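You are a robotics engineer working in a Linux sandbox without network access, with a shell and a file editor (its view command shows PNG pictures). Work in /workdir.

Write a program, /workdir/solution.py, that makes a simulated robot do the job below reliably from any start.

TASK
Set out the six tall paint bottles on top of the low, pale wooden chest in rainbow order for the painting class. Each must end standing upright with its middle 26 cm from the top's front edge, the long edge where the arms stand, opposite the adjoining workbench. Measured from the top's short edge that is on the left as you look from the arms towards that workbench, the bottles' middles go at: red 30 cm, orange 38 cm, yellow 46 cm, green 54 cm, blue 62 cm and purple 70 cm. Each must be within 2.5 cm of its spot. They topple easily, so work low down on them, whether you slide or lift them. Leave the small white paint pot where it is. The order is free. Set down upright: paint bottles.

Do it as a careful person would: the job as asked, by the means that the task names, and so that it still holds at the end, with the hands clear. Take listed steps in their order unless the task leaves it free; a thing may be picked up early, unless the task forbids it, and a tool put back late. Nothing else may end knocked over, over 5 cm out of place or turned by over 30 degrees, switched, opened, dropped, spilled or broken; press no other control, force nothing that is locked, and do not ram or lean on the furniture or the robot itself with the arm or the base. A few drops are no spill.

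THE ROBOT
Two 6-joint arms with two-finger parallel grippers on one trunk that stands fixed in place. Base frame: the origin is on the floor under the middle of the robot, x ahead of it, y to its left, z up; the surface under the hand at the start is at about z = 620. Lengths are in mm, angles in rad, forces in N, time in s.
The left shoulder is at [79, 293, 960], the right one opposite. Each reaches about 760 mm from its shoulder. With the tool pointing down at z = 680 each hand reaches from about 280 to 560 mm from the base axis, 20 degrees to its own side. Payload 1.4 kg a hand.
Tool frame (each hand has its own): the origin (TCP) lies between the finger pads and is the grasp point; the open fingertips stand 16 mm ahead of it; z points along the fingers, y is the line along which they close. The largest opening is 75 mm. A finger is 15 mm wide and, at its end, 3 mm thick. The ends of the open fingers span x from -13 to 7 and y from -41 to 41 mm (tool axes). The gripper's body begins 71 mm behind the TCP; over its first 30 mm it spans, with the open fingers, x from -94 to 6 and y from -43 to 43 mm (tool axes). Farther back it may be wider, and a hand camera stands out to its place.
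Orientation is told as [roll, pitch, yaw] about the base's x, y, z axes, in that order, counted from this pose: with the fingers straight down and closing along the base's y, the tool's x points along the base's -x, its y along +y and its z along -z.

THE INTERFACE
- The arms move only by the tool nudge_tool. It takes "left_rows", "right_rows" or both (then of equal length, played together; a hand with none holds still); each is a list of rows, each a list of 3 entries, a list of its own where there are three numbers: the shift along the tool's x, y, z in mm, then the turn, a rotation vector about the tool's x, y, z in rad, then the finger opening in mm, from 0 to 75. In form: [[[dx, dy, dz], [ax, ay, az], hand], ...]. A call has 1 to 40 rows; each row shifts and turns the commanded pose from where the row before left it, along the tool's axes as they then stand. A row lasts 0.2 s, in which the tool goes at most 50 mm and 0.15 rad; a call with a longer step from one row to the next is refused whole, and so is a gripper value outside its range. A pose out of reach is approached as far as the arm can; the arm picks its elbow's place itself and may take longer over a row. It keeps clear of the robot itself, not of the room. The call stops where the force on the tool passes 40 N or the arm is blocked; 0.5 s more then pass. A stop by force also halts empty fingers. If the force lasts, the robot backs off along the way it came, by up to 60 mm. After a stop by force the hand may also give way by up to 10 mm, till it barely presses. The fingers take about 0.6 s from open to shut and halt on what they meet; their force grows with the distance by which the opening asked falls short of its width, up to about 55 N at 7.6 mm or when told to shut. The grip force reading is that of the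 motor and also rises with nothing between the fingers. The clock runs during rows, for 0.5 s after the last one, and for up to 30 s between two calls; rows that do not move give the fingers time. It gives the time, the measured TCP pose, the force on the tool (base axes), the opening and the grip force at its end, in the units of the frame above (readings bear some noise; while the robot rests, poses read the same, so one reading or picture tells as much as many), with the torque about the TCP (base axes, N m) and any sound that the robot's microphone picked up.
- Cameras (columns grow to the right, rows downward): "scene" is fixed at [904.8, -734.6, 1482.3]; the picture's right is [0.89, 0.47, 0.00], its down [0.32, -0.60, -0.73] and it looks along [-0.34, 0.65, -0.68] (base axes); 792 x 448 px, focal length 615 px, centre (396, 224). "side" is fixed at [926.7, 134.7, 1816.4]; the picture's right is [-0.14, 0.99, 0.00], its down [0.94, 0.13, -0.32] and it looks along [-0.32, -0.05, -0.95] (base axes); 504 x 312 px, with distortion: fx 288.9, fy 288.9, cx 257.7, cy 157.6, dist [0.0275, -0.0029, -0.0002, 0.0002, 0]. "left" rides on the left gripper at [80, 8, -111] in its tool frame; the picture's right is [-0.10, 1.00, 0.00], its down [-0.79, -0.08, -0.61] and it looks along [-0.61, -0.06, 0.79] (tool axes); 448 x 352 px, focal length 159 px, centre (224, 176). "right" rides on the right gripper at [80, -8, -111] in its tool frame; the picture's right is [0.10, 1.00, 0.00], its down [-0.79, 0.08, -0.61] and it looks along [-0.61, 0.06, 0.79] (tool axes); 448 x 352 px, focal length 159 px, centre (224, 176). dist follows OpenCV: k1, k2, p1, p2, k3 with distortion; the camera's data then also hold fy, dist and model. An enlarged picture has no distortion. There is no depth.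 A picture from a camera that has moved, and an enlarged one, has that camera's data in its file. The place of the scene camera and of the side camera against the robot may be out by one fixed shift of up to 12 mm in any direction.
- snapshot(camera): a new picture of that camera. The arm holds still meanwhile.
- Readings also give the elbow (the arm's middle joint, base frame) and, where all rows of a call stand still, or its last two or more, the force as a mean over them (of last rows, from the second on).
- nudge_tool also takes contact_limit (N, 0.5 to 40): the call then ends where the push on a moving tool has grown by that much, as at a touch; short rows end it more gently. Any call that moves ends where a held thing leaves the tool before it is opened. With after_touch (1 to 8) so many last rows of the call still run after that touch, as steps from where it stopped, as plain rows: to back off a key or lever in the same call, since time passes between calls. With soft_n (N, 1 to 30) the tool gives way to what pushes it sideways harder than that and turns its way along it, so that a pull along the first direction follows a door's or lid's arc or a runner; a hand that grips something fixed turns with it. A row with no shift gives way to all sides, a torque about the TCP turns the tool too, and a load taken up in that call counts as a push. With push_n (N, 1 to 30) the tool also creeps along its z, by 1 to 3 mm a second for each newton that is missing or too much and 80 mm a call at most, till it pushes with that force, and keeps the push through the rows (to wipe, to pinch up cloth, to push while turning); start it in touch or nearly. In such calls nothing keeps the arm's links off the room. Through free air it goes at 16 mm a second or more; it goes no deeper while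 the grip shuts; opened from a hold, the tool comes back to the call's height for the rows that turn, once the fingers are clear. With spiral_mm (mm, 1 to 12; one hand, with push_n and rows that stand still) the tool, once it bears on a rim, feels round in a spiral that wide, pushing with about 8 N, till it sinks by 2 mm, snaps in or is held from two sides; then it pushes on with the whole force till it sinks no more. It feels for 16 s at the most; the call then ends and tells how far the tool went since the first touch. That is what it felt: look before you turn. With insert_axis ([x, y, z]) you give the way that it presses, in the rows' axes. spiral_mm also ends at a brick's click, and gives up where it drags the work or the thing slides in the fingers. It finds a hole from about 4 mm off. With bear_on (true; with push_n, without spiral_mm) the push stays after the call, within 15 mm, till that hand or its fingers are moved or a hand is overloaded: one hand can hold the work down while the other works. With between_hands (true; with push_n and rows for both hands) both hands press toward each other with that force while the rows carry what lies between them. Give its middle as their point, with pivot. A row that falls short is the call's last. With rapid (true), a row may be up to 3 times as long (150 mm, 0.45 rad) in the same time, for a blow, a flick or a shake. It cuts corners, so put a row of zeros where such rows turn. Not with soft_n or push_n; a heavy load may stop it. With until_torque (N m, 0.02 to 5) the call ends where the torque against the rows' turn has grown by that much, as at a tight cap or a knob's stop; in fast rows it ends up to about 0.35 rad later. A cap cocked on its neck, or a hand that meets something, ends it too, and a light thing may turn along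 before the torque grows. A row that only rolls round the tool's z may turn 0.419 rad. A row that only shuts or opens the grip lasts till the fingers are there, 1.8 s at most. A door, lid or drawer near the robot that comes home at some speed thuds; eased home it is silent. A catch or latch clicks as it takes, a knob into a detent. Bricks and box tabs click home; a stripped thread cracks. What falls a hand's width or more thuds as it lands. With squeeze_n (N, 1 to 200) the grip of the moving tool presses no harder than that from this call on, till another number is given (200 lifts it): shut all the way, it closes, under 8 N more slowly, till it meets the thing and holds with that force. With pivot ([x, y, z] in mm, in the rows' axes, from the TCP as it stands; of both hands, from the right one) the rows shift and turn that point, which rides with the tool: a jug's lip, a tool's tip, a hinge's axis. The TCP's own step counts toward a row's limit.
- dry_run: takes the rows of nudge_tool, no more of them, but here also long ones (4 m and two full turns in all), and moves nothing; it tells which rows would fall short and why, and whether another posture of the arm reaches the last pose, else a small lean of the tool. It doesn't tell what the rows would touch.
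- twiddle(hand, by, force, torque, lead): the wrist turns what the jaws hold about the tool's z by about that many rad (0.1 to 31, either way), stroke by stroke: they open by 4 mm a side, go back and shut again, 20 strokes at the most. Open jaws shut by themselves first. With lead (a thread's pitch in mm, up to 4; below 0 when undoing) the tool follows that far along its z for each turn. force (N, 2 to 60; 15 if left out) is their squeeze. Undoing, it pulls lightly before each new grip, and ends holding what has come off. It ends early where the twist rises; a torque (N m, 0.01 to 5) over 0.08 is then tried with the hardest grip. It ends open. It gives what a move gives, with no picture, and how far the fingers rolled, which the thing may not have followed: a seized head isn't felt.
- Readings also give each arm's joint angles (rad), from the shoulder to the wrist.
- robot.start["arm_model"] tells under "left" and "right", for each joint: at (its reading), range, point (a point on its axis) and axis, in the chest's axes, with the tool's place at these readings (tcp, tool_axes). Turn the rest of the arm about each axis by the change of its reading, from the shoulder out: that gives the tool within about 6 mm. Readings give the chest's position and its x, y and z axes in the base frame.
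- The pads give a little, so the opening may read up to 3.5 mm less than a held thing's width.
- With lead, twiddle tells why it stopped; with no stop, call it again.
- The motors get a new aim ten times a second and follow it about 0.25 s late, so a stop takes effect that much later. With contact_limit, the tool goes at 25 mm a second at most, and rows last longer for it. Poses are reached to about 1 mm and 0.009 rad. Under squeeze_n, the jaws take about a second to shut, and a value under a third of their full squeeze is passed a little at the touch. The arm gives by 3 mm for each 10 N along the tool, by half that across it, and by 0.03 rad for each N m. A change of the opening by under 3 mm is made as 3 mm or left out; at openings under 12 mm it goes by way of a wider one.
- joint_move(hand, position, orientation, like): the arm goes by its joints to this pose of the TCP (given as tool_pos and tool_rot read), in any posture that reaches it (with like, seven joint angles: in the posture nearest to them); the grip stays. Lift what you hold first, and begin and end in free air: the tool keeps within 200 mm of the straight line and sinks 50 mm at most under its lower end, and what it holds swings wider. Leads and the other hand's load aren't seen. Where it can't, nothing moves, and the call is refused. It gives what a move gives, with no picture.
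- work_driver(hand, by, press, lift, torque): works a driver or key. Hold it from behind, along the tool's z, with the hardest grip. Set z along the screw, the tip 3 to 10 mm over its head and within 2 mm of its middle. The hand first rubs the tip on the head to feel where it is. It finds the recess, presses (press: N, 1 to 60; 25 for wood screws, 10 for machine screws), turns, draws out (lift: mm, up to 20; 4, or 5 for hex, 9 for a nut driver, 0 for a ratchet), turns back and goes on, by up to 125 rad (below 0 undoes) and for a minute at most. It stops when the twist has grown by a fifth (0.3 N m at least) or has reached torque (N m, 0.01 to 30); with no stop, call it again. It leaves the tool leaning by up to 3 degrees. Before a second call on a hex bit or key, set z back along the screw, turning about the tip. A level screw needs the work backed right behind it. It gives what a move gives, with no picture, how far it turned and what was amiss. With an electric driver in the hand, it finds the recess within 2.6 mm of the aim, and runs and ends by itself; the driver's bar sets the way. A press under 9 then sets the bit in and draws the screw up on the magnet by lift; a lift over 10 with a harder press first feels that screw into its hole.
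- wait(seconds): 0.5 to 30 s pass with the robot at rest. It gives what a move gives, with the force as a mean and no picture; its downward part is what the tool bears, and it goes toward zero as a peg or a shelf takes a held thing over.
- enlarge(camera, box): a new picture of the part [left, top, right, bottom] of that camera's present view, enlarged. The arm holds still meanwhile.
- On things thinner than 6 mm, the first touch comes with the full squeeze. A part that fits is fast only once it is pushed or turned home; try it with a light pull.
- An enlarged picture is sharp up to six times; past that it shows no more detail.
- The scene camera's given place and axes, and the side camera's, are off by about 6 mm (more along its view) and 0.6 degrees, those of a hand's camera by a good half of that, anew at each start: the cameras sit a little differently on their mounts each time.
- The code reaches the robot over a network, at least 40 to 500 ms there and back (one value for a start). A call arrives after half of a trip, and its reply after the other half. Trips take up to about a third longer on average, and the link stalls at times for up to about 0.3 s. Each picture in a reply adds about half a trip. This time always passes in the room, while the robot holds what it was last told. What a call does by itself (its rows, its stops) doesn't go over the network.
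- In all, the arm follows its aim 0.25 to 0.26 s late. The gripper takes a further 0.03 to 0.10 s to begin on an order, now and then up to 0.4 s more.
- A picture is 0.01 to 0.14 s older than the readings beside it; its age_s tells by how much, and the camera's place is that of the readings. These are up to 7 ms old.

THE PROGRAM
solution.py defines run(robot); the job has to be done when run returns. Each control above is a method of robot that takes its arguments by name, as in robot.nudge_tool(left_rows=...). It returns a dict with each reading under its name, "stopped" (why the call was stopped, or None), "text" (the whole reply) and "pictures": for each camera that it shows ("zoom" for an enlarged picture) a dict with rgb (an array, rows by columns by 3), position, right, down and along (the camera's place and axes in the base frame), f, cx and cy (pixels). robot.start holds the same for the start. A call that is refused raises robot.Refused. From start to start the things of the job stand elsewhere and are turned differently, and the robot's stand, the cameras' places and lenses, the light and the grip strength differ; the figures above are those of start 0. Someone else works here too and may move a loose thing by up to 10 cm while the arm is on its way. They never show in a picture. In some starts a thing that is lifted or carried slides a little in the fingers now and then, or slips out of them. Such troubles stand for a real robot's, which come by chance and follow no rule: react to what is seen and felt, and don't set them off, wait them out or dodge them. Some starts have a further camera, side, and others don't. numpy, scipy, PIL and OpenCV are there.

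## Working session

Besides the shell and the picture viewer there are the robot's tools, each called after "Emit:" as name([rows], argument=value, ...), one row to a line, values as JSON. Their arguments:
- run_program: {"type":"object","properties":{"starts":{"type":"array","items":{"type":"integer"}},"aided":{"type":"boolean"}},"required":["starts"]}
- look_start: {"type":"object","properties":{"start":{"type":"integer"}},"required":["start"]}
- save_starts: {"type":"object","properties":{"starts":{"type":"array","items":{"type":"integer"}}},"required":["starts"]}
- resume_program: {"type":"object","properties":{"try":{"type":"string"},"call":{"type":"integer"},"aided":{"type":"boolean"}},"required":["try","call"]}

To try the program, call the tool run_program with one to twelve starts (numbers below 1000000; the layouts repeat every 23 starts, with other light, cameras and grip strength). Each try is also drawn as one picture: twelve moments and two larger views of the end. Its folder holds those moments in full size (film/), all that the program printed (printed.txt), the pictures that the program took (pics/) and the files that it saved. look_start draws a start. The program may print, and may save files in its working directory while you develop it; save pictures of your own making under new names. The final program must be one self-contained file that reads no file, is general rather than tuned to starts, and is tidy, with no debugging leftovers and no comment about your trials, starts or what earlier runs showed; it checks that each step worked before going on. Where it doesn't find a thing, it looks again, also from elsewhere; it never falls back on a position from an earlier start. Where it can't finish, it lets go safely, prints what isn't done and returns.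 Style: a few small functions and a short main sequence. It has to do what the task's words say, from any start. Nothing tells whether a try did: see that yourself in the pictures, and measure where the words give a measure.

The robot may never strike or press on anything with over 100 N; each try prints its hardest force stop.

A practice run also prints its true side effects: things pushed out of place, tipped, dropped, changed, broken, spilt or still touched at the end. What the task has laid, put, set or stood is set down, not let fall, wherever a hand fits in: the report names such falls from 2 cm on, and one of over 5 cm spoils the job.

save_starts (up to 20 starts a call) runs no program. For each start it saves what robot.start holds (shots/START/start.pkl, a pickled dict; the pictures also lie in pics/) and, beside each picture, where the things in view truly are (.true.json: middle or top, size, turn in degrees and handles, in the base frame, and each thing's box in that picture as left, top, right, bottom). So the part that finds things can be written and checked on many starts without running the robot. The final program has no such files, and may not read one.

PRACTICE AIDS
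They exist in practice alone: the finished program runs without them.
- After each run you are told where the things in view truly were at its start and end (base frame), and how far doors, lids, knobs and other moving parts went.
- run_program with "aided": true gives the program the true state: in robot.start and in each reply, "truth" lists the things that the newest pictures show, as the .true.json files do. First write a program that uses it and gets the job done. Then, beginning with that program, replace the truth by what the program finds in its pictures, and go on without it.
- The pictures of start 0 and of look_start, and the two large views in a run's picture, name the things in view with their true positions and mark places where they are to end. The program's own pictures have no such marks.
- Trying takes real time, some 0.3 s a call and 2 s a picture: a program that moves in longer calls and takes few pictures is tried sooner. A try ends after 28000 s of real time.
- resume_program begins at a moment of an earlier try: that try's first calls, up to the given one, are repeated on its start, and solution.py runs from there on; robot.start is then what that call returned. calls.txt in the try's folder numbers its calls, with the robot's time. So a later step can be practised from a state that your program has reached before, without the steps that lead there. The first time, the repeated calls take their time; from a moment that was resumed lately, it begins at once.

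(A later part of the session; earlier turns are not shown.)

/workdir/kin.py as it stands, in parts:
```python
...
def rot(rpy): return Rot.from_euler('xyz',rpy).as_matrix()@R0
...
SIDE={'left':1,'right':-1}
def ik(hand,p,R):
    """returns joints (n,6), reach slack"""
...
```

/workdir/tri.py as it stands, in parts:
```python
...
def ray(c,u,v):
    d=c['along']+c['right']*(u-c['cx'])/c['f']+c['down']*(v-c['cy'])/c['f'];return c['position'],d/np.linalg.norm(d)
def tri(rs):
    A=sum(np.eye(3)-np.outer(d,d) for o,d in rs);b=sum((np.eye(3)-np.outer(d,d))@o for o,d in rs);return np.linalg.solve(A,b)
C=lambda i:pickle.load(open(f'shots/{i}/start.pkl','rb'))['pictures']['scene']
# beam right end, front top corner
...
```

```bash
cd /workdir; cat > layouts.py <<'E'
import json,glob,numpy as np
def truth(i):
    top=pot=None
    t=json.load(open(f'/workdir/shots/{i}/pics/000_scene.true.json'))['things']
    b=[x['centre'][:2] for x in t if x['name']=='paint bottle']
    for j in range(i%23,200,23):
        for f in glob.glob(f'/workdir/shots/{j}/pics/*.true.json'):
            for x in json.load(open(f))['things']:
                if x['name']=='plan chest top':top=x['top']
                if x['name']=='paint pot':pot=x['centre'][:2]
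    return np.array(b),np.array([top[0]-360,top[1]+500]),pot
if __name__=='__main__':
    for i in range(23):
        b,c,p=truth(i);print(i,c,((b-c)*[1,-1]).astype(int).tolist(),None if p is None else (p-c)*[1,-1])
    B=np.array([(truth(i)[0]-truth(i)[1])*[1,-1] for i in range(23)])
    print(B.min(0),B.max(0))
E
python3 layouts.py
cat > plan0.py <<'E'
import numpy as np,time,sys,itertools,functools
from scipy import ndimage as ndi
import cv2
from kin import rot,SIDE
from layouts import truth
XS=np.arange(250,800,10.);YS=np.arange(-540,570,10.)
def wrist(hand,p,R):
    x,y,z=R[...,:,0],R[...,:,1],R[...,:,2]
    B=np.array([60,300*SIDE[hand],960.])
    W=p-44*x-166.3*z-B
    az=np.arctan2(W[...,1],W[...,0]);c,s=np.cos(az),np.sin(az)
    fw=lambda v:v[...,0]*c+v[...,1]*s
    lat=lambda v:-v[...,0]*s+v[...,1]*c
    dip=np.arctan2(-z[...,2],fw(z));swing=np.arcsin(np.clip(lat(z),-1,1))
    cd,sd=np.cos(dip),np.sin(dip)
    roll=np.arctan2(fw(y)*sd+y[...,2]*cd,-(fw(x)*sd+x[...,2]*cd))
    r=fw(W)-20-74*cd;h=W[...,2]+74*sd
    d=np.hypot(r,h);L1,L2=264,252.2
    a=np.arccos(np.clip((L1**2+d**2-L2**2)/(2*L1*d),-1,1));b=np.arccos(np.clip((L1**2+L2**2-d**2)/(2*L1*L2),-1,1))
    q2=np.pi/2-np.arctan2(h,r)-a;q4=np.pi-b+0.2402;q5=dip-(q2+q4-np.pi/2)
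    ok=(d<L1+L2-3)&(q2<2)&(q4<2.95)&(abs(q5)<1.45)&(abs(swing)<1.35)&(abs(roll)<1.95)&(abs(az)<2)
    W=W+B
    P4=W-74*np.stack([cd*c,cd*s,-sd],-1);M=W+70*np.stack([sd*c,sd*s,cd],-1)
    ok&=(np.minimum(W[...,0],P4[...,0])>205)
    return ok,[(P4,45),(M,42)]
def handpts(op):
    P=[]
    for z in np.arange(-66,17,2.):
        t=min(24,3.5+(16-z)*.3);x0=np.interp(z,[-46,-40,-28,-10,16],[-94,-72,-52,-33,-13])
        for x in np.arange(x0,8,2.):
            for y in (op/2,op/2+t/2,op/2+t):P+=[(x,y,z),(x,-y,z)]
    def box(x,y,z):
        P.extend(itertools.product(*[np.linspace(a,b,int((b-a)/4)+2) for a,b in (x,y,z)]))
    box((-94,8),(-46,46),(-101,-60));box((-80,-8),(-36,36),(-205,-90));box((-10,100),(-28,28),(-130,-94))
    return np.array(P)
@functools.cache
def foot(pitch,h,op):
    P=handpts(op)@rot([0,np.radians(pitch),0]).T;P[:,0]-=4*(1 if pitch<0 else -1);P[:,2]+=h
    out=np.full((600,600),1e3)
    for lo,hi,r in [(-99,115,26),(115,152,17)]:
        Q=P[(P[:,2]>lo)&(P[:,2]<=hi)];im=np.ones((600,600),bool)
        if len(Q)==0:continue
        im[np.round(Q[:,0]+300).astype(int),np.round(Q[:,1]+300).astype(int)]=False
        out=np.minimum(out,ndi.distance_transform_edt(im)-r)
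    i,j=np.mgrid[-300:300,-300:300]
    return np.minimum(out,np.hypot(i,j)-52).astype('f4')
class Space:
    def __init__(s,hand,pitch,h):
        s.hand,s.pitch,s.h=hand,pitch,h
        s.yaws=np.radians(np.arange(-180,180,7.5))
        s.R=np.stack([rot([0,np.radians(pitch),y]) for y in s.yaws])
        X,Y,K=np.meshgrid(XS,YS,np.arange(len(s.yaws)),indexing='ij')
        ok,_=s.reach(np.stack([X,Y],-1),K,0)
        s.ok=ok;s.xy=np.stack([X[ok],Y[ok]],-1);s.k=K[ok];s.sph=s.reach(s.xy,s.k,0)[1];s.cache={};s.ec={}
    def reach(s,xy,k,up):
        e=4*(1 if s.pitch<0 else -1);y=s.yaws[k]
        p=np.stack([xy[...,0]-e*np.cos(y),xy[...,1]-e*np.sin(y),0*y+620+s.h+up],-1)
        return wrist(s.hand,p,s.R[k])
    def clear(s,xy,k,sph,o,op):
        d=np.array(o)-xy;y=s.yaws[k];c,n=np.cos(y),np.sin(y)
        i=np.clip(np.round(d[...,0]*c+d[...,1]*n+300),0,599).astype(int);j=np.clip(np.round(-d[...,0]*n+d[...,1]*c+300),0,599).astype(int)
        v=foot(s.pitch,s.h,op)[i,j]
        for P,r in sph:
            v=np.minimum(v,np.hypot(np.maximum(np.hypot(P[...,0]-o[0],P[...,1]-o[1])-20,0),np.maximum(P[...,2]-762,0))-r+10*0)
        return v
    def omap(s,o):
        if o not in s.cache:
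            m=np.full(s.ok.shape,-9,'i1');m[s.ok]=np.clip(s.clear(s.xy,s.k,s.sph,o,52),-9,100);s.cache[o]=m
        return s.cache[o]
    def ends(s,p,obs,op,margin):
        k=np.arange(len(s.yaws));xy=np.tile(p,(len(k),1))
        if p not in s.ec:
            ok,sph=s.reach(xy,k,0)
            for up in (70,140,210):ok&=s.reach(xy,k,up)[0]
            s.ec[p]=ok,sph
        ok,sph=s.ec[p]
        for o in obs:ok=ok&(s.clear(xy,k,sph,o,op)>=margin)
        return ok
    def feas(s,a,b,obs,margin,path=True):
        A=s.ends(a,obs,75,margin)
        if not A.any():return False
        B=s.ends(b,obs,64,margin)
        if not B.any():return False
        if not path:return True
        free=np.minimum.reduce([s.omap(o) for o in obs])>=margin
        lab,n=ndi.label(free,np.ones((3,3,3)))
        def L(p,m):
            i=int((p[0]-XS[0])//10);j=int((p[1]-YS[0])//10)
            return set(lab[i:i+2,j:j+2][:,:,m].ravel())-{0}
        return bool(L(a,A)&L(b,B))
def solve(spaces,pos,goals,pot,margin,path):
    seen=set()
    def rec(done):
        if len(done)==6:return []
        if done in seen:return None
        seen.add(done)
        cur=[goals[i] if i in done else pos[i] for i in range(6)]
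        for i in range(6):
            if i in done:continue
            obs=cur[:i]+cur[i+1:]+[pot]
            for s in spaces:
                if s.feas(cur[i],goals[i],obs,margin,path):
                    r=rec(done|{i})
                    if r is not None:return [f'{i}{s.hand[0]}{"u" if s.pitch<0 else "o"}']+r
                    break
    r=rec(frozenset());return r or max(map(len,seen))
if __name__=='__main__':
    U=[Space(h,-63,48) for h in SIDE];O=[Space(h,33,45) for h in SIDE]
    for i in range(23):
        b,c,pot=truth(i);pos=[tuple(x) for x in b];goals=[(c[0]+260,c[1]-300-80*k) for k in range(6)];pot=tuple(pot or (780,0))
        t=time.time()
        print(i,[solve(S,pos,goals,pot,m,p) for S,m,p in [(U,5,False),(U,5,True),(U+O,5,True),(U+O,12,True)]],round(time.time()-t,1))
        for s in U+O:s.cache.clear()
E
python3 plan0.py
```

```text
0 [240. 540.] [[123, 457], [430, 306], [150, 298], [84, 565], [231, 732], [352, 560]] None
1 [240. 440.] [[102, 284], [386, 240], [85, 197], [148, 519], [184, 662], [357, 352]] None
2 [240. 490.] [[158, 633], [343, 548], [175, 514], [165, 762], [129, 946], [314, 761]] None
3 [240. 490.] [[47, 298], [401, 185], [136, 162], [125, 335], [125, 549], [362, 525]] [540. 307.]
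4 [290. 540.] [[207, 405], [394, 381], [182, 270], [72, 506], [107, 680], [408, 618]] None
5 [240. 440.] [[225, 490], [458, 474], [173, 390], [70, 677], [207, 856], [349, 787]] [540. 611.]
6 [240. 440.] [[270, 403], [380, 340], [178, 260], [73, 433], [68, 618], [381, 499]] [540. 414.]
7 [240. 490.] [[196, 490], [445, 340], [113, 274], [247, 648], [106, 773], [398, 675]] [540. 576.]
8 [240. 490.] [[88, 342], [328, 243], [162, 188], [31, 510], [137, 690], [377, 449]] None
9 [240. 490.] [[136, 405], [429, 264], [101, 313], [195, 567], [203, 743], [497, 609]] None
10 [240. 540.] [[138, 332], [501, 258], [204, 118], [168, 463], [143, 543], [463, 419]] None
11 [240. 540.] [[64, 538], [316, 431], [44, 412], [115, 733], [203, 901], [332, 706]] None
12 [240. 440.] [[197, 371], [358, 271], [93, 236], [181, 476], [43, 647], [342, 450]] None
13 [240. 490.] [[70, 518], [437, 432], [188, 346], [127, 679], [253, 745], [452, 683]] None
14 [240. 490.] [[35, 299], [260, 219], [68, 144], [162, 483], [187, 594], [345, 564]] [540. 352.]
15 [240. 490.] [[132, 375], [426, 287], [69, 272], [188, 504], [183, 690], [351, 651]] [493. 500.]
16 [240. 540.] [[73, 616], [377, 592], [174, 586], [216, 752], [85, 873], [431, 854]] None
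17 [240. 490.] [[194, 274], [406, 171], [130, 127], [162, 475], [82, 622], [395, 431]] None
18 [240. 540.] [[122, 537], [349, 338], [78, 393], [77, 682], [215, 805], [312, 751]] None
19 [240. 490.] [[214, 488], [486, 350], [181, 367], [146, 592], [253, 699], [401, 560]] None
20 [240. 490.] [[245, 398], [443, 379], [100, 292], [222, 616], [251, 764], [389, 477]] None
21 [240. 490.] [[169, 565], [476, 435], [163, 416], [166, 668], [201, 839], [456, 763]] None
22 [290. 490.] [[250, 637], [441, 576], [167, 524], [100, 785], [165, 873], [414, 732]] None
[[ 35. 274.]
 [260. 171.]
 [ 44. 118.]
 [ 31. 335.]
 [ 43. 543.]
 [312. 352.]] [[270. 637.]
 [501. 592.]
 [204. 586.]
 [247. 785.]
 [253. 946.]
 [497. 854.]]
0 [['4lu', '5ru', '3lu', '2lu', '1lu', '0lu'], ['4lu', '5ru', '3lu', '2lu', '1lu', '0lu'], ['4lu', '5ru', '3lu', '2lu', '1lu', '0lu'], 5] 1.3
1 [['2lu', '3lu', '4ru', '5ru', '1lu', '0lu'], ['2lu', '3lu', '4ru', '5ru', '1lu', '0lu'], ['2lu', '3lu', '4ru', '5ru', '1lu', '0lu'], ['2lu', '3lu', '4ru', '5ru', '1lu', '0lu']] 1.1
2 [['0lu', '1lu', '2lu', '3lu', '4ru', '5ru'], ['0lu', '1lu', '2lu', '3lu', '4ru', '5ru'], ['0lu', '1lu', '2lu', '3lu', '4ru', '5ru'], ['0lu', '1lu', '2lu', '3lu', '4ru', '5ru']] 0.1
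3 [['0lu', '1lu', '2lu', '3ru', '4lu', '5ru'], ['0lu', '1lu', '2lu', '3ru', '4lu', '5ru'], ['0lu', '1lu', '2lu', '3ru', '4lu', '5ru'], ['4lu', '5ru', '3ru', '2lu', '1lu', '0lu']] 0.7
4 [['0lu', '1lu', '2lu', '3lu', '4lu', '5ru'], ['0lu', '1lu', '2lu', '3lu', '4lu', '5ru'], ['0lu', '1lu', '2lu', '3lu', '4lu', '5ru'], 5] 0.5
5 [['0lu', '1ru', '2lu', '3lu', '4ru', '5ru'], ['0lu', '1ru', '2lu', '3lu', '4ru', '5ru'], ['0lu', '1ru', '2lu', '3lu', '4ru', '5ru'], ['0lu', '1ru', '2lu', '3lu', '4ru', '5ru']] 0.2
6 [['0lu', '1lu', '2lu', '3lu', '4ru', '5ru'], ['0lu', '1lu', '2lu', '3lu', '4ru', '5ru'], ['0lu', '1lu', '2lu', '3lu', '4ru', '5ru'], ['0lu', '1lu', '2lu', '3ru', '4ru', '5ru']] 0.2
7 [['0lu', '1lu', '2lu', '3lu', '4lu', '5ru'], ['0lu', '1lu', '2lu', '3lu', '4lu', '5ru'], ['0lu', '1lu', '2lu', '3lu', '4lu', '5ru'], ['0lu', '1lu', '2lu', '3lu', '4lu', '5ru']] 0.1
8 [['0lu', '1lu', '2lu', '3lu', '4lu', '5ru'], ['0lu', '1lu', '2lu', '3lu', '4lu', '5ru'], ['0lu', '1lu', '2lu', '3lu', '4lu', '5ru'], ['0lu', '1lu', '2lu', '3lu', '4lu', '5ru']] 0.1
9 [['0lu', '1lu', '2lu', '3lu', '4lu', '5ru'], ['0lu', '1lu', '2lu', '3lu', '4lu', '5ru'], ['0lu', '1lu', '2lu', '3lu', '4lu', '5ru'], ['0lu', '1lu', '2lu', '3lu', '4lu', '5ru']] 0.1
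10 [['5lu', '4lu', '3lu', '2lu', '1lu', '0lu'], ['5lu', '4lu', '3lu', '2lu', '1lu', '0lu'], ['5lu', '4lu', '3lu', '2lu', '1lu', '0lu'], ['5lu', '4lu', '3lu', '2lu', '1lu', '0lu']] 1.7
11 [['0lu', '1lu', '2lu', '3lu', '4ru', '5ru'], ['0lu', '1lu', '2lu', '3lu', '4ru', '5ru'], ['0lu', '1lu', '2lu', '3lu', '4ru', '5ru'], ['0lu', '1lu', '2lu', '3lu', '4ru', '5ru']] 0.1
12 [5, 5, 5, 5] 0.9
13 [['2lu', '1lu', '0lu', '3lu', '4lu', '5ru'], ['2lu', '1lu', '0lu', '3lu', '4lu', '5ru'], ['2lu', '1lu', '0lu', '3lu', '4lu', '5ru'], ['2lu', '1lu', '0lu', '3lu', '4lu', '5ru']] 0.4
14 [['4lu', '5ru', '3lu', '2lu', '1lu', '0lu'], ['4lu', '5ru', '3lu', '2lu', '1lu', '0lu'], ['4lu', '5ru', '3lu', '2lu', '1lu', '0lu'], ['4lu', '5ru', '3lu', '2lu', '1lu', '0lu']] 1.7
15 [['2lu', '1lu', '0lu', '3lu', '4lu', '5ru'], ['2lu', '1lu', '0lu', '3lu', '4lu', '5ru'], ['2lu', '1lu', '0lu', '3lu', '4lu', '5ru'], ['2lu', '1lu', '0lu', '3lu', '4lu', '5ru']] 1.0
16 [['0lu', '1lu', '2lu', '3lu', '4lu', '5ru'], ['0lu', '1lu', '2lu', '3lu', '4lu', '5ru'], ['0lu', '1lu', '2lu', '3lu', '4lu', '5ru'], ['0lu', '1lu', '2lu', '3lu', '4lu', '5ru']] 0.1
17 [['2lu', '1lu', '0lu', '3lu', '4lu', '5ru'], ['2lu', '1lu', '0lu', '3lu', '4lu', '5ru'], ['2lu', '1lu', '0lu', '3lu', '4lu', '5ru'], ['2lu', '1lu', '0lu', '3ru', '4lu', '5ru']] 0.9
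18 [['0lu', '1lu', '2lu', '3lu', '4lu', '5ru'], ['0lu', '1lu', '2lu', '3lu', '4lu', '5ru'], ['0lu', '1lu', '2lu', '3lu', '4lu', '5ru'], ['1lu', '0lu', '2lu', '3lu', '4lu', '5ru']] 0.2
19 [5, 5, 5, 5] 0.4
20 [['0lu', '1lu', '2lu', '3lu', '4ru', '5ru'], ['0lu', '1lu', '2lu', '3lu', '4ru', '5ru'], ['0lu', '1lu', '2lu', '3lu', '4ru', '5ru'], ['0lu', '1lu', '2lu', '3lu', '4ru', '5ru']] 0.1
21 [['1lu', '0lu', '2lu', '3lu', '4ru', '5ru'], ['1lu', '0lu', '2lu', '3lu', '4ru', '5ru'], ['1lu', '0lu', '2lu', '3lu', '4ru', '5ru'], ['1lu', '0lu', '2lu', '3lu', '4ru', '5ru']] 0.5
22 [['0lu', '1ru', '2lu', '3lu', '4ru', '5ru'], ['0lu', '1ru', '2lu', '3lu', '4ru', '5ru'], ['0lu', '1ru', '2lu', '3lu', '4ru', '5ru'], ['0lu', '1ru', '2lu', '3lu', '4ru', '5ru']] 0.1
```

```bash
cd /workdir; cat > cstat.py <<'E'
import pickle,numpy as np,cv2
from layouts import truth
def proj(c,P):
    d=P-c['position'];z=d@c['along'];return np.stack([c['cx']+c['f']*(d@c['right'])/z,c['cy']+c['f']*(d@c['down'])/z],-1),z
H=[[] for _ in range(8)]
for i in range(40):
    s=pickle.load(open(f'shots/{i}/start.pkl','rb'));b,co,_=truth(i)
    for n,c in s['pictures'].items():
        hsv=cv2.cvtColor(c['rgb'].astype('f4')/255,cv2.COLOR_RGB2HSV);h,w=hsv.shape[:2]
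        def samp(P):
            u,z=proj(c,P);u=u.astype(int);k=(z>0)&(u[:,0]>=0)&(u[:,0]<w)&(u[:,1]>=0)&(u[:,1]<h);return hsv[u[k,1],u[k,0]]
        rng=np.random.default_rng(0)
        for k in range(6):
            v=samp(np.c_[b[k]+rng.uniform(-15,15,(200,2)),rng.uniform(630,730,200)])
            hue=[358,22,48,125,225,275][k];v=v[(abs((v[:,0]-hue+180)%360-180)<[15,12,14,50,25,30][k])&(v[:,1]>.45)&(v[:,2]>.15)]
            if len(v)>40:
                v[:,0]=(v[:,0]+30)%360-30;H[k].append(np.median(v,0))
        v=samp(np.c_[co+rng.uniform([50,-950],[650,-50],(500,2)),np.full(500,620)]);v=v[v[:,2]>.35]
        H[6].append(np.median(v,0))
        v=samp(np.c_[co+rng.uniform([-100,50],[650,400],(500,2)),np.full(500,620)]);v=v[v[:,2]>.35]
        if len(v)>50:H[7].append(np.median(v,0))
np.set_printoptions(precision=2,suppress=True)
for k in range(8):print(k,len(H[k]),*np.percentile(H[k],[0,3,50,97,100],axis=0).T)
# profile
S=pickle.load(open('runs/005_start0/shots.pkl','rb'))
ims=[]
for tag,bp in [('mid',(670,234)),('mid',(390,242)),('low',(670,234)),('hover',(390,242)),('hover',(363,83))]:
    c=[x[1] for x in S if x[0]==tag][0]
    d=np.array(bp)-c['position'][:2];d/=np.linalg.norm(d);l=np.array([-d[1],d[0],0])
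    uu,zz=np.meshgrid(np.arange(-45,45,.25),np.arange(160,-20,-.25))
    u,_=proj(c,np.array([*bp,620])+uu[...,None]*l+zz[...,None]*np.array([0,0,1]))
    im=cv2.remap(c['rgb'],u[...,0].astype('f4')-.5,u[...,1].astype('f4')-.5,cv2.INTER_CUBIC)
    for z in range(0,160,20):cv2.line(im,(0,(160-z)*4),(360,(160-z)*4),(0,255,255));cv2.putText(im,str(z),(0,(160-z)*4),0,.5,(0,0,0))
    for x in (-26,-15,15,26):cv2.line(im,(180+4*x,0),(180+4*x,720),(0,255,255))
    ims.append(im)
cv2.imwrite('m0.png',np.hstack(ims)[:,:,::-1])
E
python3 cstat.py
```

```text
0 151 [0.58 1.5  3.21 6.41 7.61] [0.63 0.67 0.73 0.77 0.8 ] [0.41 0.45 0.55 0.66 0.72]
1 137 [21.91 22.66 24.58 26.13 27.58] [0.6  0.65 0.79 0.83 0.83] [0.49 0.61 0.73 0.88 0.9 ]
2 149 [38.33 39.76 44.58 48.72 51.91] [0.62 0.65 0.77 0.82 0.83] [0.49 0.55 0.7  0.85 0.89]
3 61 [ 95.29  99.69 111.43 128.65 131.49] [0.46 0.46 0.47 0.49 0.49] [0.29 0.3  0.36 0.41 0.42]
4 140 [221.74 222.36 223.99 227.18 227.65] [0.48 0.53 0.61 0.68 0.7 ] [0.37 0.4  0.51 0.61 0.66]
5 78 [260.51 267.47 276.44 285.5  287.8 ] [0.46 0.46 0.48 0.51 0.52] [0.41 0.42 0.48 0.59 0.65]
6 160 [22.91 24.85 29.33 33.64 37.78] [0.14 0.21 0.29 0.36 0.4 ] [0.7  0.72 0.82 0.96 0.99]
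7 157 [  8.57  27.19  48.   180.   200.  ] [0.01 0.02 0.06 0.18 0.31] [0.49 0.57 0.71 0.84 0.87]
```

View /workdir/m0.png

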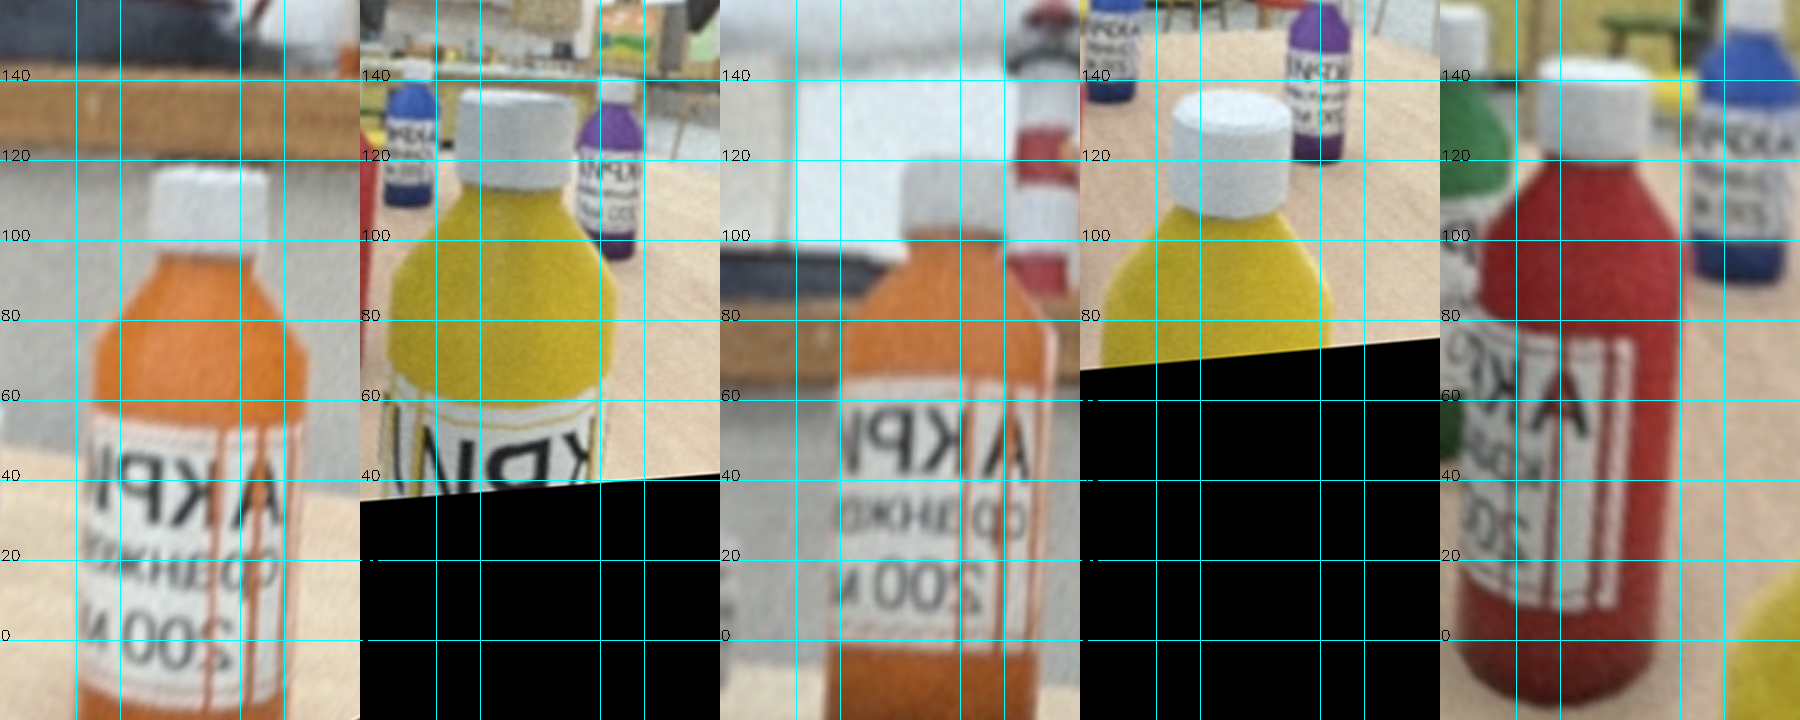

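```bash
cd /workdir; cat > ovl.py <<'E'
import pickle,numpy as np,cv2
from layouts import truth
def proj(c,P):
    d=P-c['position'];z=d@c['along'];return np.stack([c['cx']+c['f']*(d@c['right'])/z,c['cy']+c['f']*(d@c['down'])/z],-1),z
def draw(c,b,co,S=1.6):
    im=cv2.resize(c['rgb'],None,fx=S,fy=S,interpolation=cv2.INTER_CUBIC)
    t=np.linspace(0,6.283,24)
    for p in b:
        for z,r in [(0,26),(100,26),(142,15)]:
            u,d=proj(c,np.c_[p[0]+r*np.cos(t),p[1]+r*np.sin(t),620+z+0*t])
            if (d>10).all():cv2.polylines(im,[(u*S).astype('i4')],True,(0,255,255))
    for a,e in [((0,0),(0,-1000)),((0,0),(720,0)),((0,-1000),(720,-1000)),((720,0),(720,-1000))]:
        u,d=proj(c,np.c_[co+np.linspace(a,e,60),np.full(60,620)])
        for q in u[d>10]:cv2.circle(im,(q*S).astype(int).clip(-999,9999),1,(255,0,0),-1)
    return im
if __name__=='__main__':
    S=pickle.load(open('runs/005_start0/shots.pkl','rb'));b,co,_=truth(0)
    print({k:v for k,v in S[4][1].items() if k!='rgb'})
    s=pickle.load(open('shots/0/start.pkl','rb'))
    ims=[draw(c,b,co) for c in [s['pictures']['left'],s['pictures']['right'],S[1][1],S[4][1]]]
    cv2.imwrite('m0.png',np.vstack([np.hstack(ims[i:i+2]) for i in range(0,len(ims),2)])[:,:,::-1])
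E
python3 ovl.py
```

```text
{'position': array([326.7, 366.3, 764.8]), 'right': array([0.8835, 0.4606, 0.085 ]), 'down': array([-0.16  ,  0.1263,  0.979 ]), 'along': array([ 0.4402, -0.8785,  0.1853]), 'f': 158.6, 'cx': 224.0, 'cy': 176.0, 'age_s': 0.022}
```

View /workdir/m0.png

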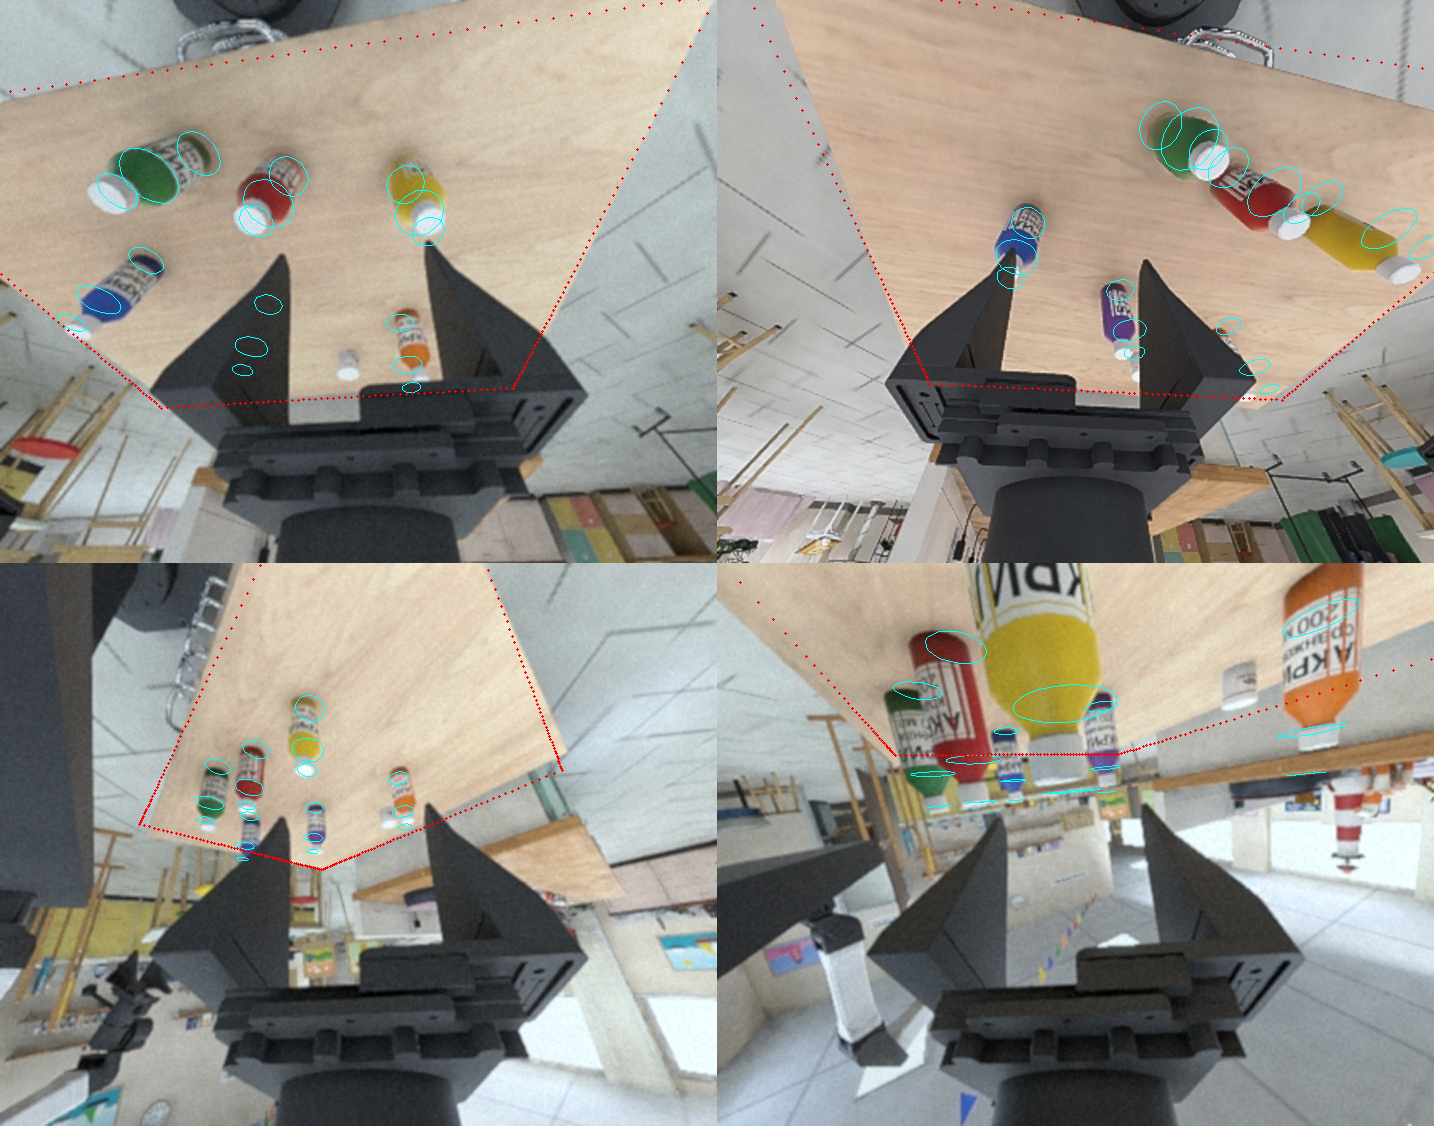

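```bash
cd /workdir; cat > vis0.py <<'E'
import pickle,numpy as np,cv2
from scipy.optimize import least_squares
from scipy.spatial.transform import Rotation as Rot
from layouts import truth
PAINTS={'red':(0,13,.5),'orange':(23,9,.58),'yellow':(48,13,.5),'green':(120,40,.25),'blue':(225,20,.36),'purple':(282,28,.28)}
def masks(rgb):
    h,s,v=cv2.split(cv2.cvtColor(cv2.GaussianBlur(rgb.astype('f4')/255,(3,3),.6),cv2.COLOR_RGB2HSV))
    return [(abs((h-a+180)%360-180)<b)&(s>c)&(s*v>.06) for a,b,c in PAINTS.values()]
def proj(c,P,e=np.zeros(8)):
    A=np.array([c['right'],c['down'],c['along']])
    d=((P-c['position'])@A.T-e[:3])@Rot.from_rotvec(e[3:6]).as_matrix()
    n=d[...,:2]/np.maximum(d[...,2:],1);r2=(n**2).sum(-1,keepdims=True)
    k=c.get('dist',[0,0])
    return n*(1+(k[0]+e[7])*r2+k[1]*r2**2)*c['f']*(1+e[6])+[c['cx']-.5,c['cy']-.5],d[...,2]
T=np.linspace(0,2*np.pi,24,endpoint=False)
ring=lambda z,r:np.c_[r*np.cos(T),r*np.sin(T),620+z+0*T]
BODY=np.vstack([ring(0,25),ring(3,26),ring(98,26)]);CAP=np.vstack([ring(120,14),ring(142,15)])
D=np.c_[np.cos(T),np.sin(T)]
def measure(c,m,xy,e,gate):
    u,z=proj(c,BODY+[*xy,0],e);uc,_=proj(c,CAP+[*xy,0],e)
    if z.min()<30:return None
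    g=np.zeros(m.shape,'u1');cv2.fillConvexPoly(g,cv2.convexHull(u.clip(-999,1999).astype('i4')),1);area=g.sum()
    if area<20:return None
    dist=cv2.distanceTransform(1-g,cv2.DIST_L2,3)
    n,lab,st,_=cv2.connectedComponentsWithStats(m.astype('u1'))
    ids=[i for i in np.unique(lab[(dist<=gate/2)&m]) if st[i,4]>=max(4,area*.02) and st[i,4]<2*area]
    pix=np.argwhere(np.isin(lab,ids))[:,::-1]
    if len(pix)<.15*area:return None
    S=pix@D.T;tip=pix[S.argmax(0)]
    ok=((u@D.T).max(0)>(uc@D.T).max(0))&(tip>0).all(1)&(tip<np.array(m.shape[::-1])-1).all(1)
    return ok,S.max(0)+.3
if __name__=='__main__':
    np.set_printoptions(precision=2,suppress=True,linewidth=150)
    out={}
    for i in range(40):
        s=pickle.load(open(f'shots/{i}/start.pkl','rb'));b,co,_=truth(i)
        for n,c in s['pictures'].items():
            M=masks(c['rgb']);e=np.zeros(8)
            for gate,sc in [(24,5),(12,1.5),(5,.7)]:
                obs=[(p,measure(c,m,p,e,gate)) for p,m in zip(b,M)];obs=[(p,o) for p,o in obs if o]
                def res(e):return np.concatenate([((proj(c,BODY+[*p,0],e)[0]@D.T).max(0)-o[1])[o[0]] for p,o in obs]+[e/[20,20,20,.1,.1,.1,1e-4,1e-4]*.5])
                r=least_squares(res,e,loss='cauchy',f_scale=sc,x_scale=[1,1,1,.01,.01,.01,.01,.01]);e=r.x
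            out.setdefault(n,[]).append(np.r_[e[:3],np.degrees(e[3:6]),np.median(abs(r.fun)),np.median(r.fun),len(obs)])
            if i<6:print(i,n,out[n][-1])
    for n,v in out.items():print(n,'mean',np.mean(v,0),'sd',np.std(v,0),'max',np.abs(v).max(0),sep='\n   ')
E
python3 vis0.py
```

```text
0 scene [ 19.19  13.18 -14.35  -0.41  -0.17   0.27   0.67   0.43   6.  ]
0 right [ -33.93 -105.69   41.03  -11.22    6.57    1.75    1.26    0.17    5.  ]
0 left [  32.64 -141.34   69.5   -18.93   -5.97   -0.36    1.18    0.18    5.  ]
0 side [   7.83 -224.21  -27.94  -10.03   -0.29    0.28    0.5     0.29    6.  ]
1 scene [-18.7   51.09  18.63   2.4    1.01  -1.3    0.89   0.64   6.  ]
1 right [-22.52 -41.08  15.97  -4.05   4.74   3.28   0.88   0.67   6.  ]
1 left [-5.78 15.91  1.58  2.04 -0.13  3.04  0.66  0.57  6.  ]
1 side [ -78.34 -232.03   37.65  -10.06    3.51   -3.51    0.82    0.3     6.  ]
2 scene [ -7.41 -84.44 -20.93  -4.92   0.71  -0.2    0.68   0.37   6.  ]
2 right [-11.98 -41.87  65.23   2.29   2.83  -2.11   0.3    0.1    5.  ]
2 left [-3.06  1.71 -0.38  4.23  2.91  1.33  0.73  0.39  5.  ]
2 side [ -87.24 -423.54  -22.05  -14.78    3.02   -1.23    0.82    0.2     6.  ]
3 scene [-121.31  206.4    55.85    7.29    4.89   -6.03    1.2     0.37    6.  ]
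3 right [-12.17 -17.77   9.48  -2.09   0.54  -0.54   1.29   0.89   6.  ]
3 left [-11.42   5.84   5.06   2.45   2.33   5.9    1.85   1.85   6.  ]
3 side [-49.8  110.72  -9.74   3.03   1.7   -0.02   1.04   0.88   5.  ]
4 scene [ 13.43  55.99 -26.3    1.95  -0.37   0.19   0.84   0.32   6.  ]
4 right [-19.5  -64.78  12.72  -5.5    2.34   5.99   0.68   0.22   5.  ]
4 left [ -3.75 -14.37   3.68   1.24  -0.2    2.6    0.46   0.38   5.  ]
4 side [ -11.93 -395.12   -8.99  -14.14    0.28    0.08    0.94    0.44    6.  ]
5 scene [-13.77 -18.95 -16.91  -1.1   -0.11  -0.82   0.49   0.15   6.  ]
5 right [-11.99   1.2    3.94   1.87   3.3    3.6    1.59   1.52   4.  ]
5 left [   0.98 -122.71   71.38  -15.66   -1.9    -0.99    0.87    0.13    5.  ]
5 side [-208.85 -328.77   17.19  -15.51    9.37   -2.93    1.22    0.56    6.  ]
scene
   mean
   [-10.88   4.77  -3.96  -0.26   0.37  -0.69   0.69   0.41   6.  ]
   sd
   [29.93 77.86 19.35  3.41  1.29  1.32  0.22  0.15  0.  ]
   max
   [132.57 276.07  62.32  14.86   5.2    6.03   1.23   0.83   6.  ]
right
   mean
   [-17.51 -28.06  18.87  -0.87   2.38   2.45   1.06   0.53   5.2 ]
   sd
   [23.   44.71 29.05  5.95  3.58  3.43  0.44  0.3   0.71]
   max
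   [ 74.98 121.04  78.26  23.08  10.71   9.44   2.82   1.52   6.  ]
left
   mean
   [-10.32 -24.16  15.13  -1.53   1.79   1.87   1.01   0.55   5.4 ]
   sd
   [26.16 53.03 22.63  6.58  4.18  3.44  0.36  0.36  0.58]
   max
   [ 80.5  141.34  78.57  18.93  12.85  10.4    1.85   1.85   6.  ]
side
   mean
   [ -39.01 -219.98   -8.2    -9.18    1.75   -0.58    0.9     0.52    5.83]
   sd
   [ 77.67 226.02  46.47   8.86   3.34   1.47   0.34   0.21   0.44]
   max
   [294.88 725.15 129.63  26.1   13.55   4.7    2.09   1.14   6.  ]
```

```bash
cd /workdir; cat > boxfit.py <<'E'
from vis0 import *
import json
np.set_printoptions(precision=2,suppress=True,linewidth=150)
ALL=np.vstack([ring(0,26),ring(100,26),ring(142,15)])
def boxfit(i,n,c,free=False):
    t=[x for x in json.load(open(f'shots/{i}/pics/000_{n}.true.json'))['things'] if x['name'] in('paint bottle','paint pot') and 'box' in x]
    def res(e):
        out=[]
        for x in t:
            u,_=proj(c,(ALL if 'bottle' in x['name'] else np.vstack([ring(0,24),ring(52,24)]))+[*x['centre'][:2],0],e[:8]);u=u+.5
            out+=list(np.r_[u.min(0)-e[8],u.max(0)+e[8]]-x['box']-[.5]*4*np.array(1)*0)
        return np.r_[out,e[:8]/[15,15,15,.07,.07,.07,.05 if free else 1e-4,.02 if free else 1e-4]*.4,e[8]]
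    e=np.zeros(9)
    for sc in (5,2,.7):r=least_squares(res,e,loss='cauchy',f_scale=sc,x_scale=[1,1,1,.01,.01,.01,.01,.01,1]);e=r.x
    return e,np.median(abs(r.fun[:-9])),len(t)
if __name__=='__main__':
  for free in (False,True):
    out={}
    for i in range(40):
        s=pickle.load(open(f'shots/{i}/start.pkl','rb'))
        for n,c in s['pictures'].items():
            e,m,k=boxfit(i,n,c,free)
            out.setdefault(n,[]).append(np.r_[e[:3],np.degrees(e[3:6]),e[6:8]*100,e[8],m,k])
            if i<3 and not free:print(i,n,out[n][-1])
    for n,v in out.items():print(n,np.mean(v,0),np.std(v,0),np.abs(v).max(0),sep='\n   ')
E
python3 boxfit.py
```

```text
0 scene [ 8.2   3.75 -5.72 -0.67  0.28  0.54 -0.   -0.   -0.37  0.31  6.  ]
0 right [-5.49  2.39 -4.67 -0.13  1.93 -4.74  0.   -0.   -0.37  0.41  6.  ]
0 left [ 5.25 -3.28  8.25 -1.82 -1.44  3.08 -0.   -0.   -0.59  0.17  5.  ]
0 side [-11.88   4.19   5.12   0.2    0.66   0.12   0.     0.    -0.32   0.2    6.  ]
1 scene [ 17.49 -13.42  14.42  -0.13  -0.65  -0.51   0.    -0.    -0.25   0.22   6.  ]
1 right [ 0.51 -4.24 -2.07 -2.3   2.44  0.56  0.   -0.   -0.47  0.36  6.  ]
1 left [ 6.34 -1.79  0.48 -1.11 -1.81  1.39 -0.    0.   -0.13  0.32  6.  ]
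1 side [ 9.81  2.82  0.27 -0.23  0.22  0.17  0.    0.   -0.2   0.27  6.  ]
2 scene [ 9.71 -8.62  5.7  -1.31 -0.14 -0.16  0.   -0.   -0.46  0.22  6.  ]
2 right [-6.51  9.92 -4.8   1.88  2.13 -2.68  0.   -0.   -0.43  0.14  5.  ]
2 left [ 3.53 -0.37  1.31  2.89  1.46  1.91  0.   -0.   -0.54  0.23  6.  ]
2 side [ 6.7  -3.05  0.7  -0.03 -0.3   0.16  0.   -0.   -0.    0.25  6.  ]
scene
   [ 0.46 -2.92 -2.13 -0.27 -0.12  0.03 -0.   -0.   -0.33  0.25  6.15]
   [7.45 7.72 7.75 0.35 0.39 0.37 0.   0.   0.11 0.06 0.36]
   [17.49 22.96 20.45  1.31  0.98  0.8   0.    0.    0.6   0.4   7.  ]
right
   [ 0.43  1.94 -2.65 -0.05  0.25 -0.41  0.   -0.   -0.46  0.29  5.6 ]
   [4.74 6.56 4.47 2.21 1.15 2.08 0.   0.   0.14 0.08 0.66]
   [13.18 18.65 11.21  5.18  3.4   4.74  0.    0.    0.82  0.45  7.  ]
left
   [ 1.4   0.62 -1.45  0.24  0.25  0.53  0.   -0.   -0.41  0.3   5.8 ]
   [4.79 6.03 4.92 2.05 1.26 1.68 0.   0.   0.16 0.17 0.56]
   [10.03 22.84 14.86  3.84  2.69  4.6   0.    0.    0.7   1.27  7.  ]
side
   [-0.26 -4.69 -0.09 -0.3   0.11 -0.   -0.   -0.   -0.15  0.22  6.1 ]
   [7.62 6.52 4.81 0.27 0.34 0.2  0.   0.   0.11 0.06 0.44]
   [17.13 20.42 10.98  0.75  0.8   0.6   0.    0.    0.36  0.36  7.  ]
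scene
   [ 0.34 -3.03  1.64 -0.28 -0.12  0.02 -0.32 -0.22 -0.33  0.24  6.15]
   [7.36 7.58 5.15 0.35 0.38 0.37 0.65 0.35 0.11 0.06 0.36]
   [18.7  23.27 22.41  1.28  0.96  0.81  2.02  0.94  0.59  0.35  7.  ]
right
   [ 2.32  2.25 -1.07  0.03 -0.07 -0.29  0.29 -1.25 -0.42  0.25  5.6 ]
   [10.31  7.28 11.76  2.27  1.88  2.1   3.2   2.08  0.21  0.12  0.66]
   [43.33 18.1  42.59  5.16  6.47  4.78 11.33  5.97  0.95  0.68  7.  ]
left
   [ 0.5  -0.44  0.59  0.13  0.4   0.44  0.24 -0.97 -0.46  0.26  5.8 ]
   [ 6.6   5.5  17.1   2.06  1.64  1.71  4.09  1.68  0.18  0.09  0.56]
   [22.17 12.83 67.3   3.81  4.92  4.63 14.67  5.76  0.97  0.47  7.  ]
side
   [-0.13 -4.62 -0.03 -0.3   0.1  -0.    0.02 -0.14 -0.15  0.22  6.1 ]
   [7.63 6.48 3.02 0.27 0.35 0.2  0.38 0.4  0.1  0.06 0.44]
   [18.48 20.18 10.86  0.77  0.81  0.6   0.85  1.34  0.36  0.37  7.  ]
```

```bash
cd /workdir; cat kin.py > solution.py; cat >> solution.py <<'E'
import pickle
TOUR=[(470,120,900,-35,10),(400,30,900,-30,70),(450,150,920,10,-20),(450,300,880,-30,-90),(330,200,870,-55,-30),(480,400,950,-10,-60),(300,420,1080,-30,-45)]
def run(robot):
    shots=[('start',n,c) for n,c in robot.start['pictures'].items()]
    def go(h,k):
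        x,y,z,p,w=TOUR[k];s=SIDE[h]
        try:r=robot.joint_move(hand=h,position=[x,y*s,z],orientation=[0,np.radians(p),np.radians(w*s)])
        except robot.Refused as e:print(h,k,'refused',e);return False
        if r['stopped']:print(h,k,r['stopped'])
        return True
    go('right',-1)
    for h in SIDE:
        for k in range(len(TOUR)):
            if go(h,k):shots.append((k,h,robot.snapshot(camera=h)['pictures'][h]))
    for n in robot.start['pictures']:
        r=robot.snapshot(camera=n);shots.append(('end',n,r['pictures'][n]))
    pickle.dump((shots,r.get('truth')),open('shots.pkl','wb'))
E
python3 - <<'E'
import sys;sys.path.insert(0,'/workdir')
from solution import *
np.set_printoptions(precision=2,suppress=True)
for x,y,z,p,w in TOUR:print(ik('left',[x,y,z],rot([0,np.radians(p),np.radians(w)])))
E
```

```text
(array([0.5 , 0.4 , 1.71, 0.52, 1.94, 0.58]), np.float64(133.93785172979318))
(array([0.77, 0.83, 0.98, 1.56, 2.05, 2.04]), np.float64(34.74898166776126))
(array([0.36, 1.2 , 0.24, 1.88, 1.57, 0.02]), np.float64(-2.371230600446097))
(array([-0.11,  0.53,  1.55,  1.13,  1.05, -1.7 ]), np.float64(106.26242111235479))
(array([ 0.25, -0.36,  2.87, -0.31,  1.35, -0.16]), np.float64(385.2659775061331))
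(array([-0.2 ,  0.66,  1.05,  1.38,  1.41, -1.24]), np.float64(41.7655864428807))
(array([-0.63, -0.01,  1.43,  1.63,  1.05, -1.39]), np.float64(88.64821407946397))
```

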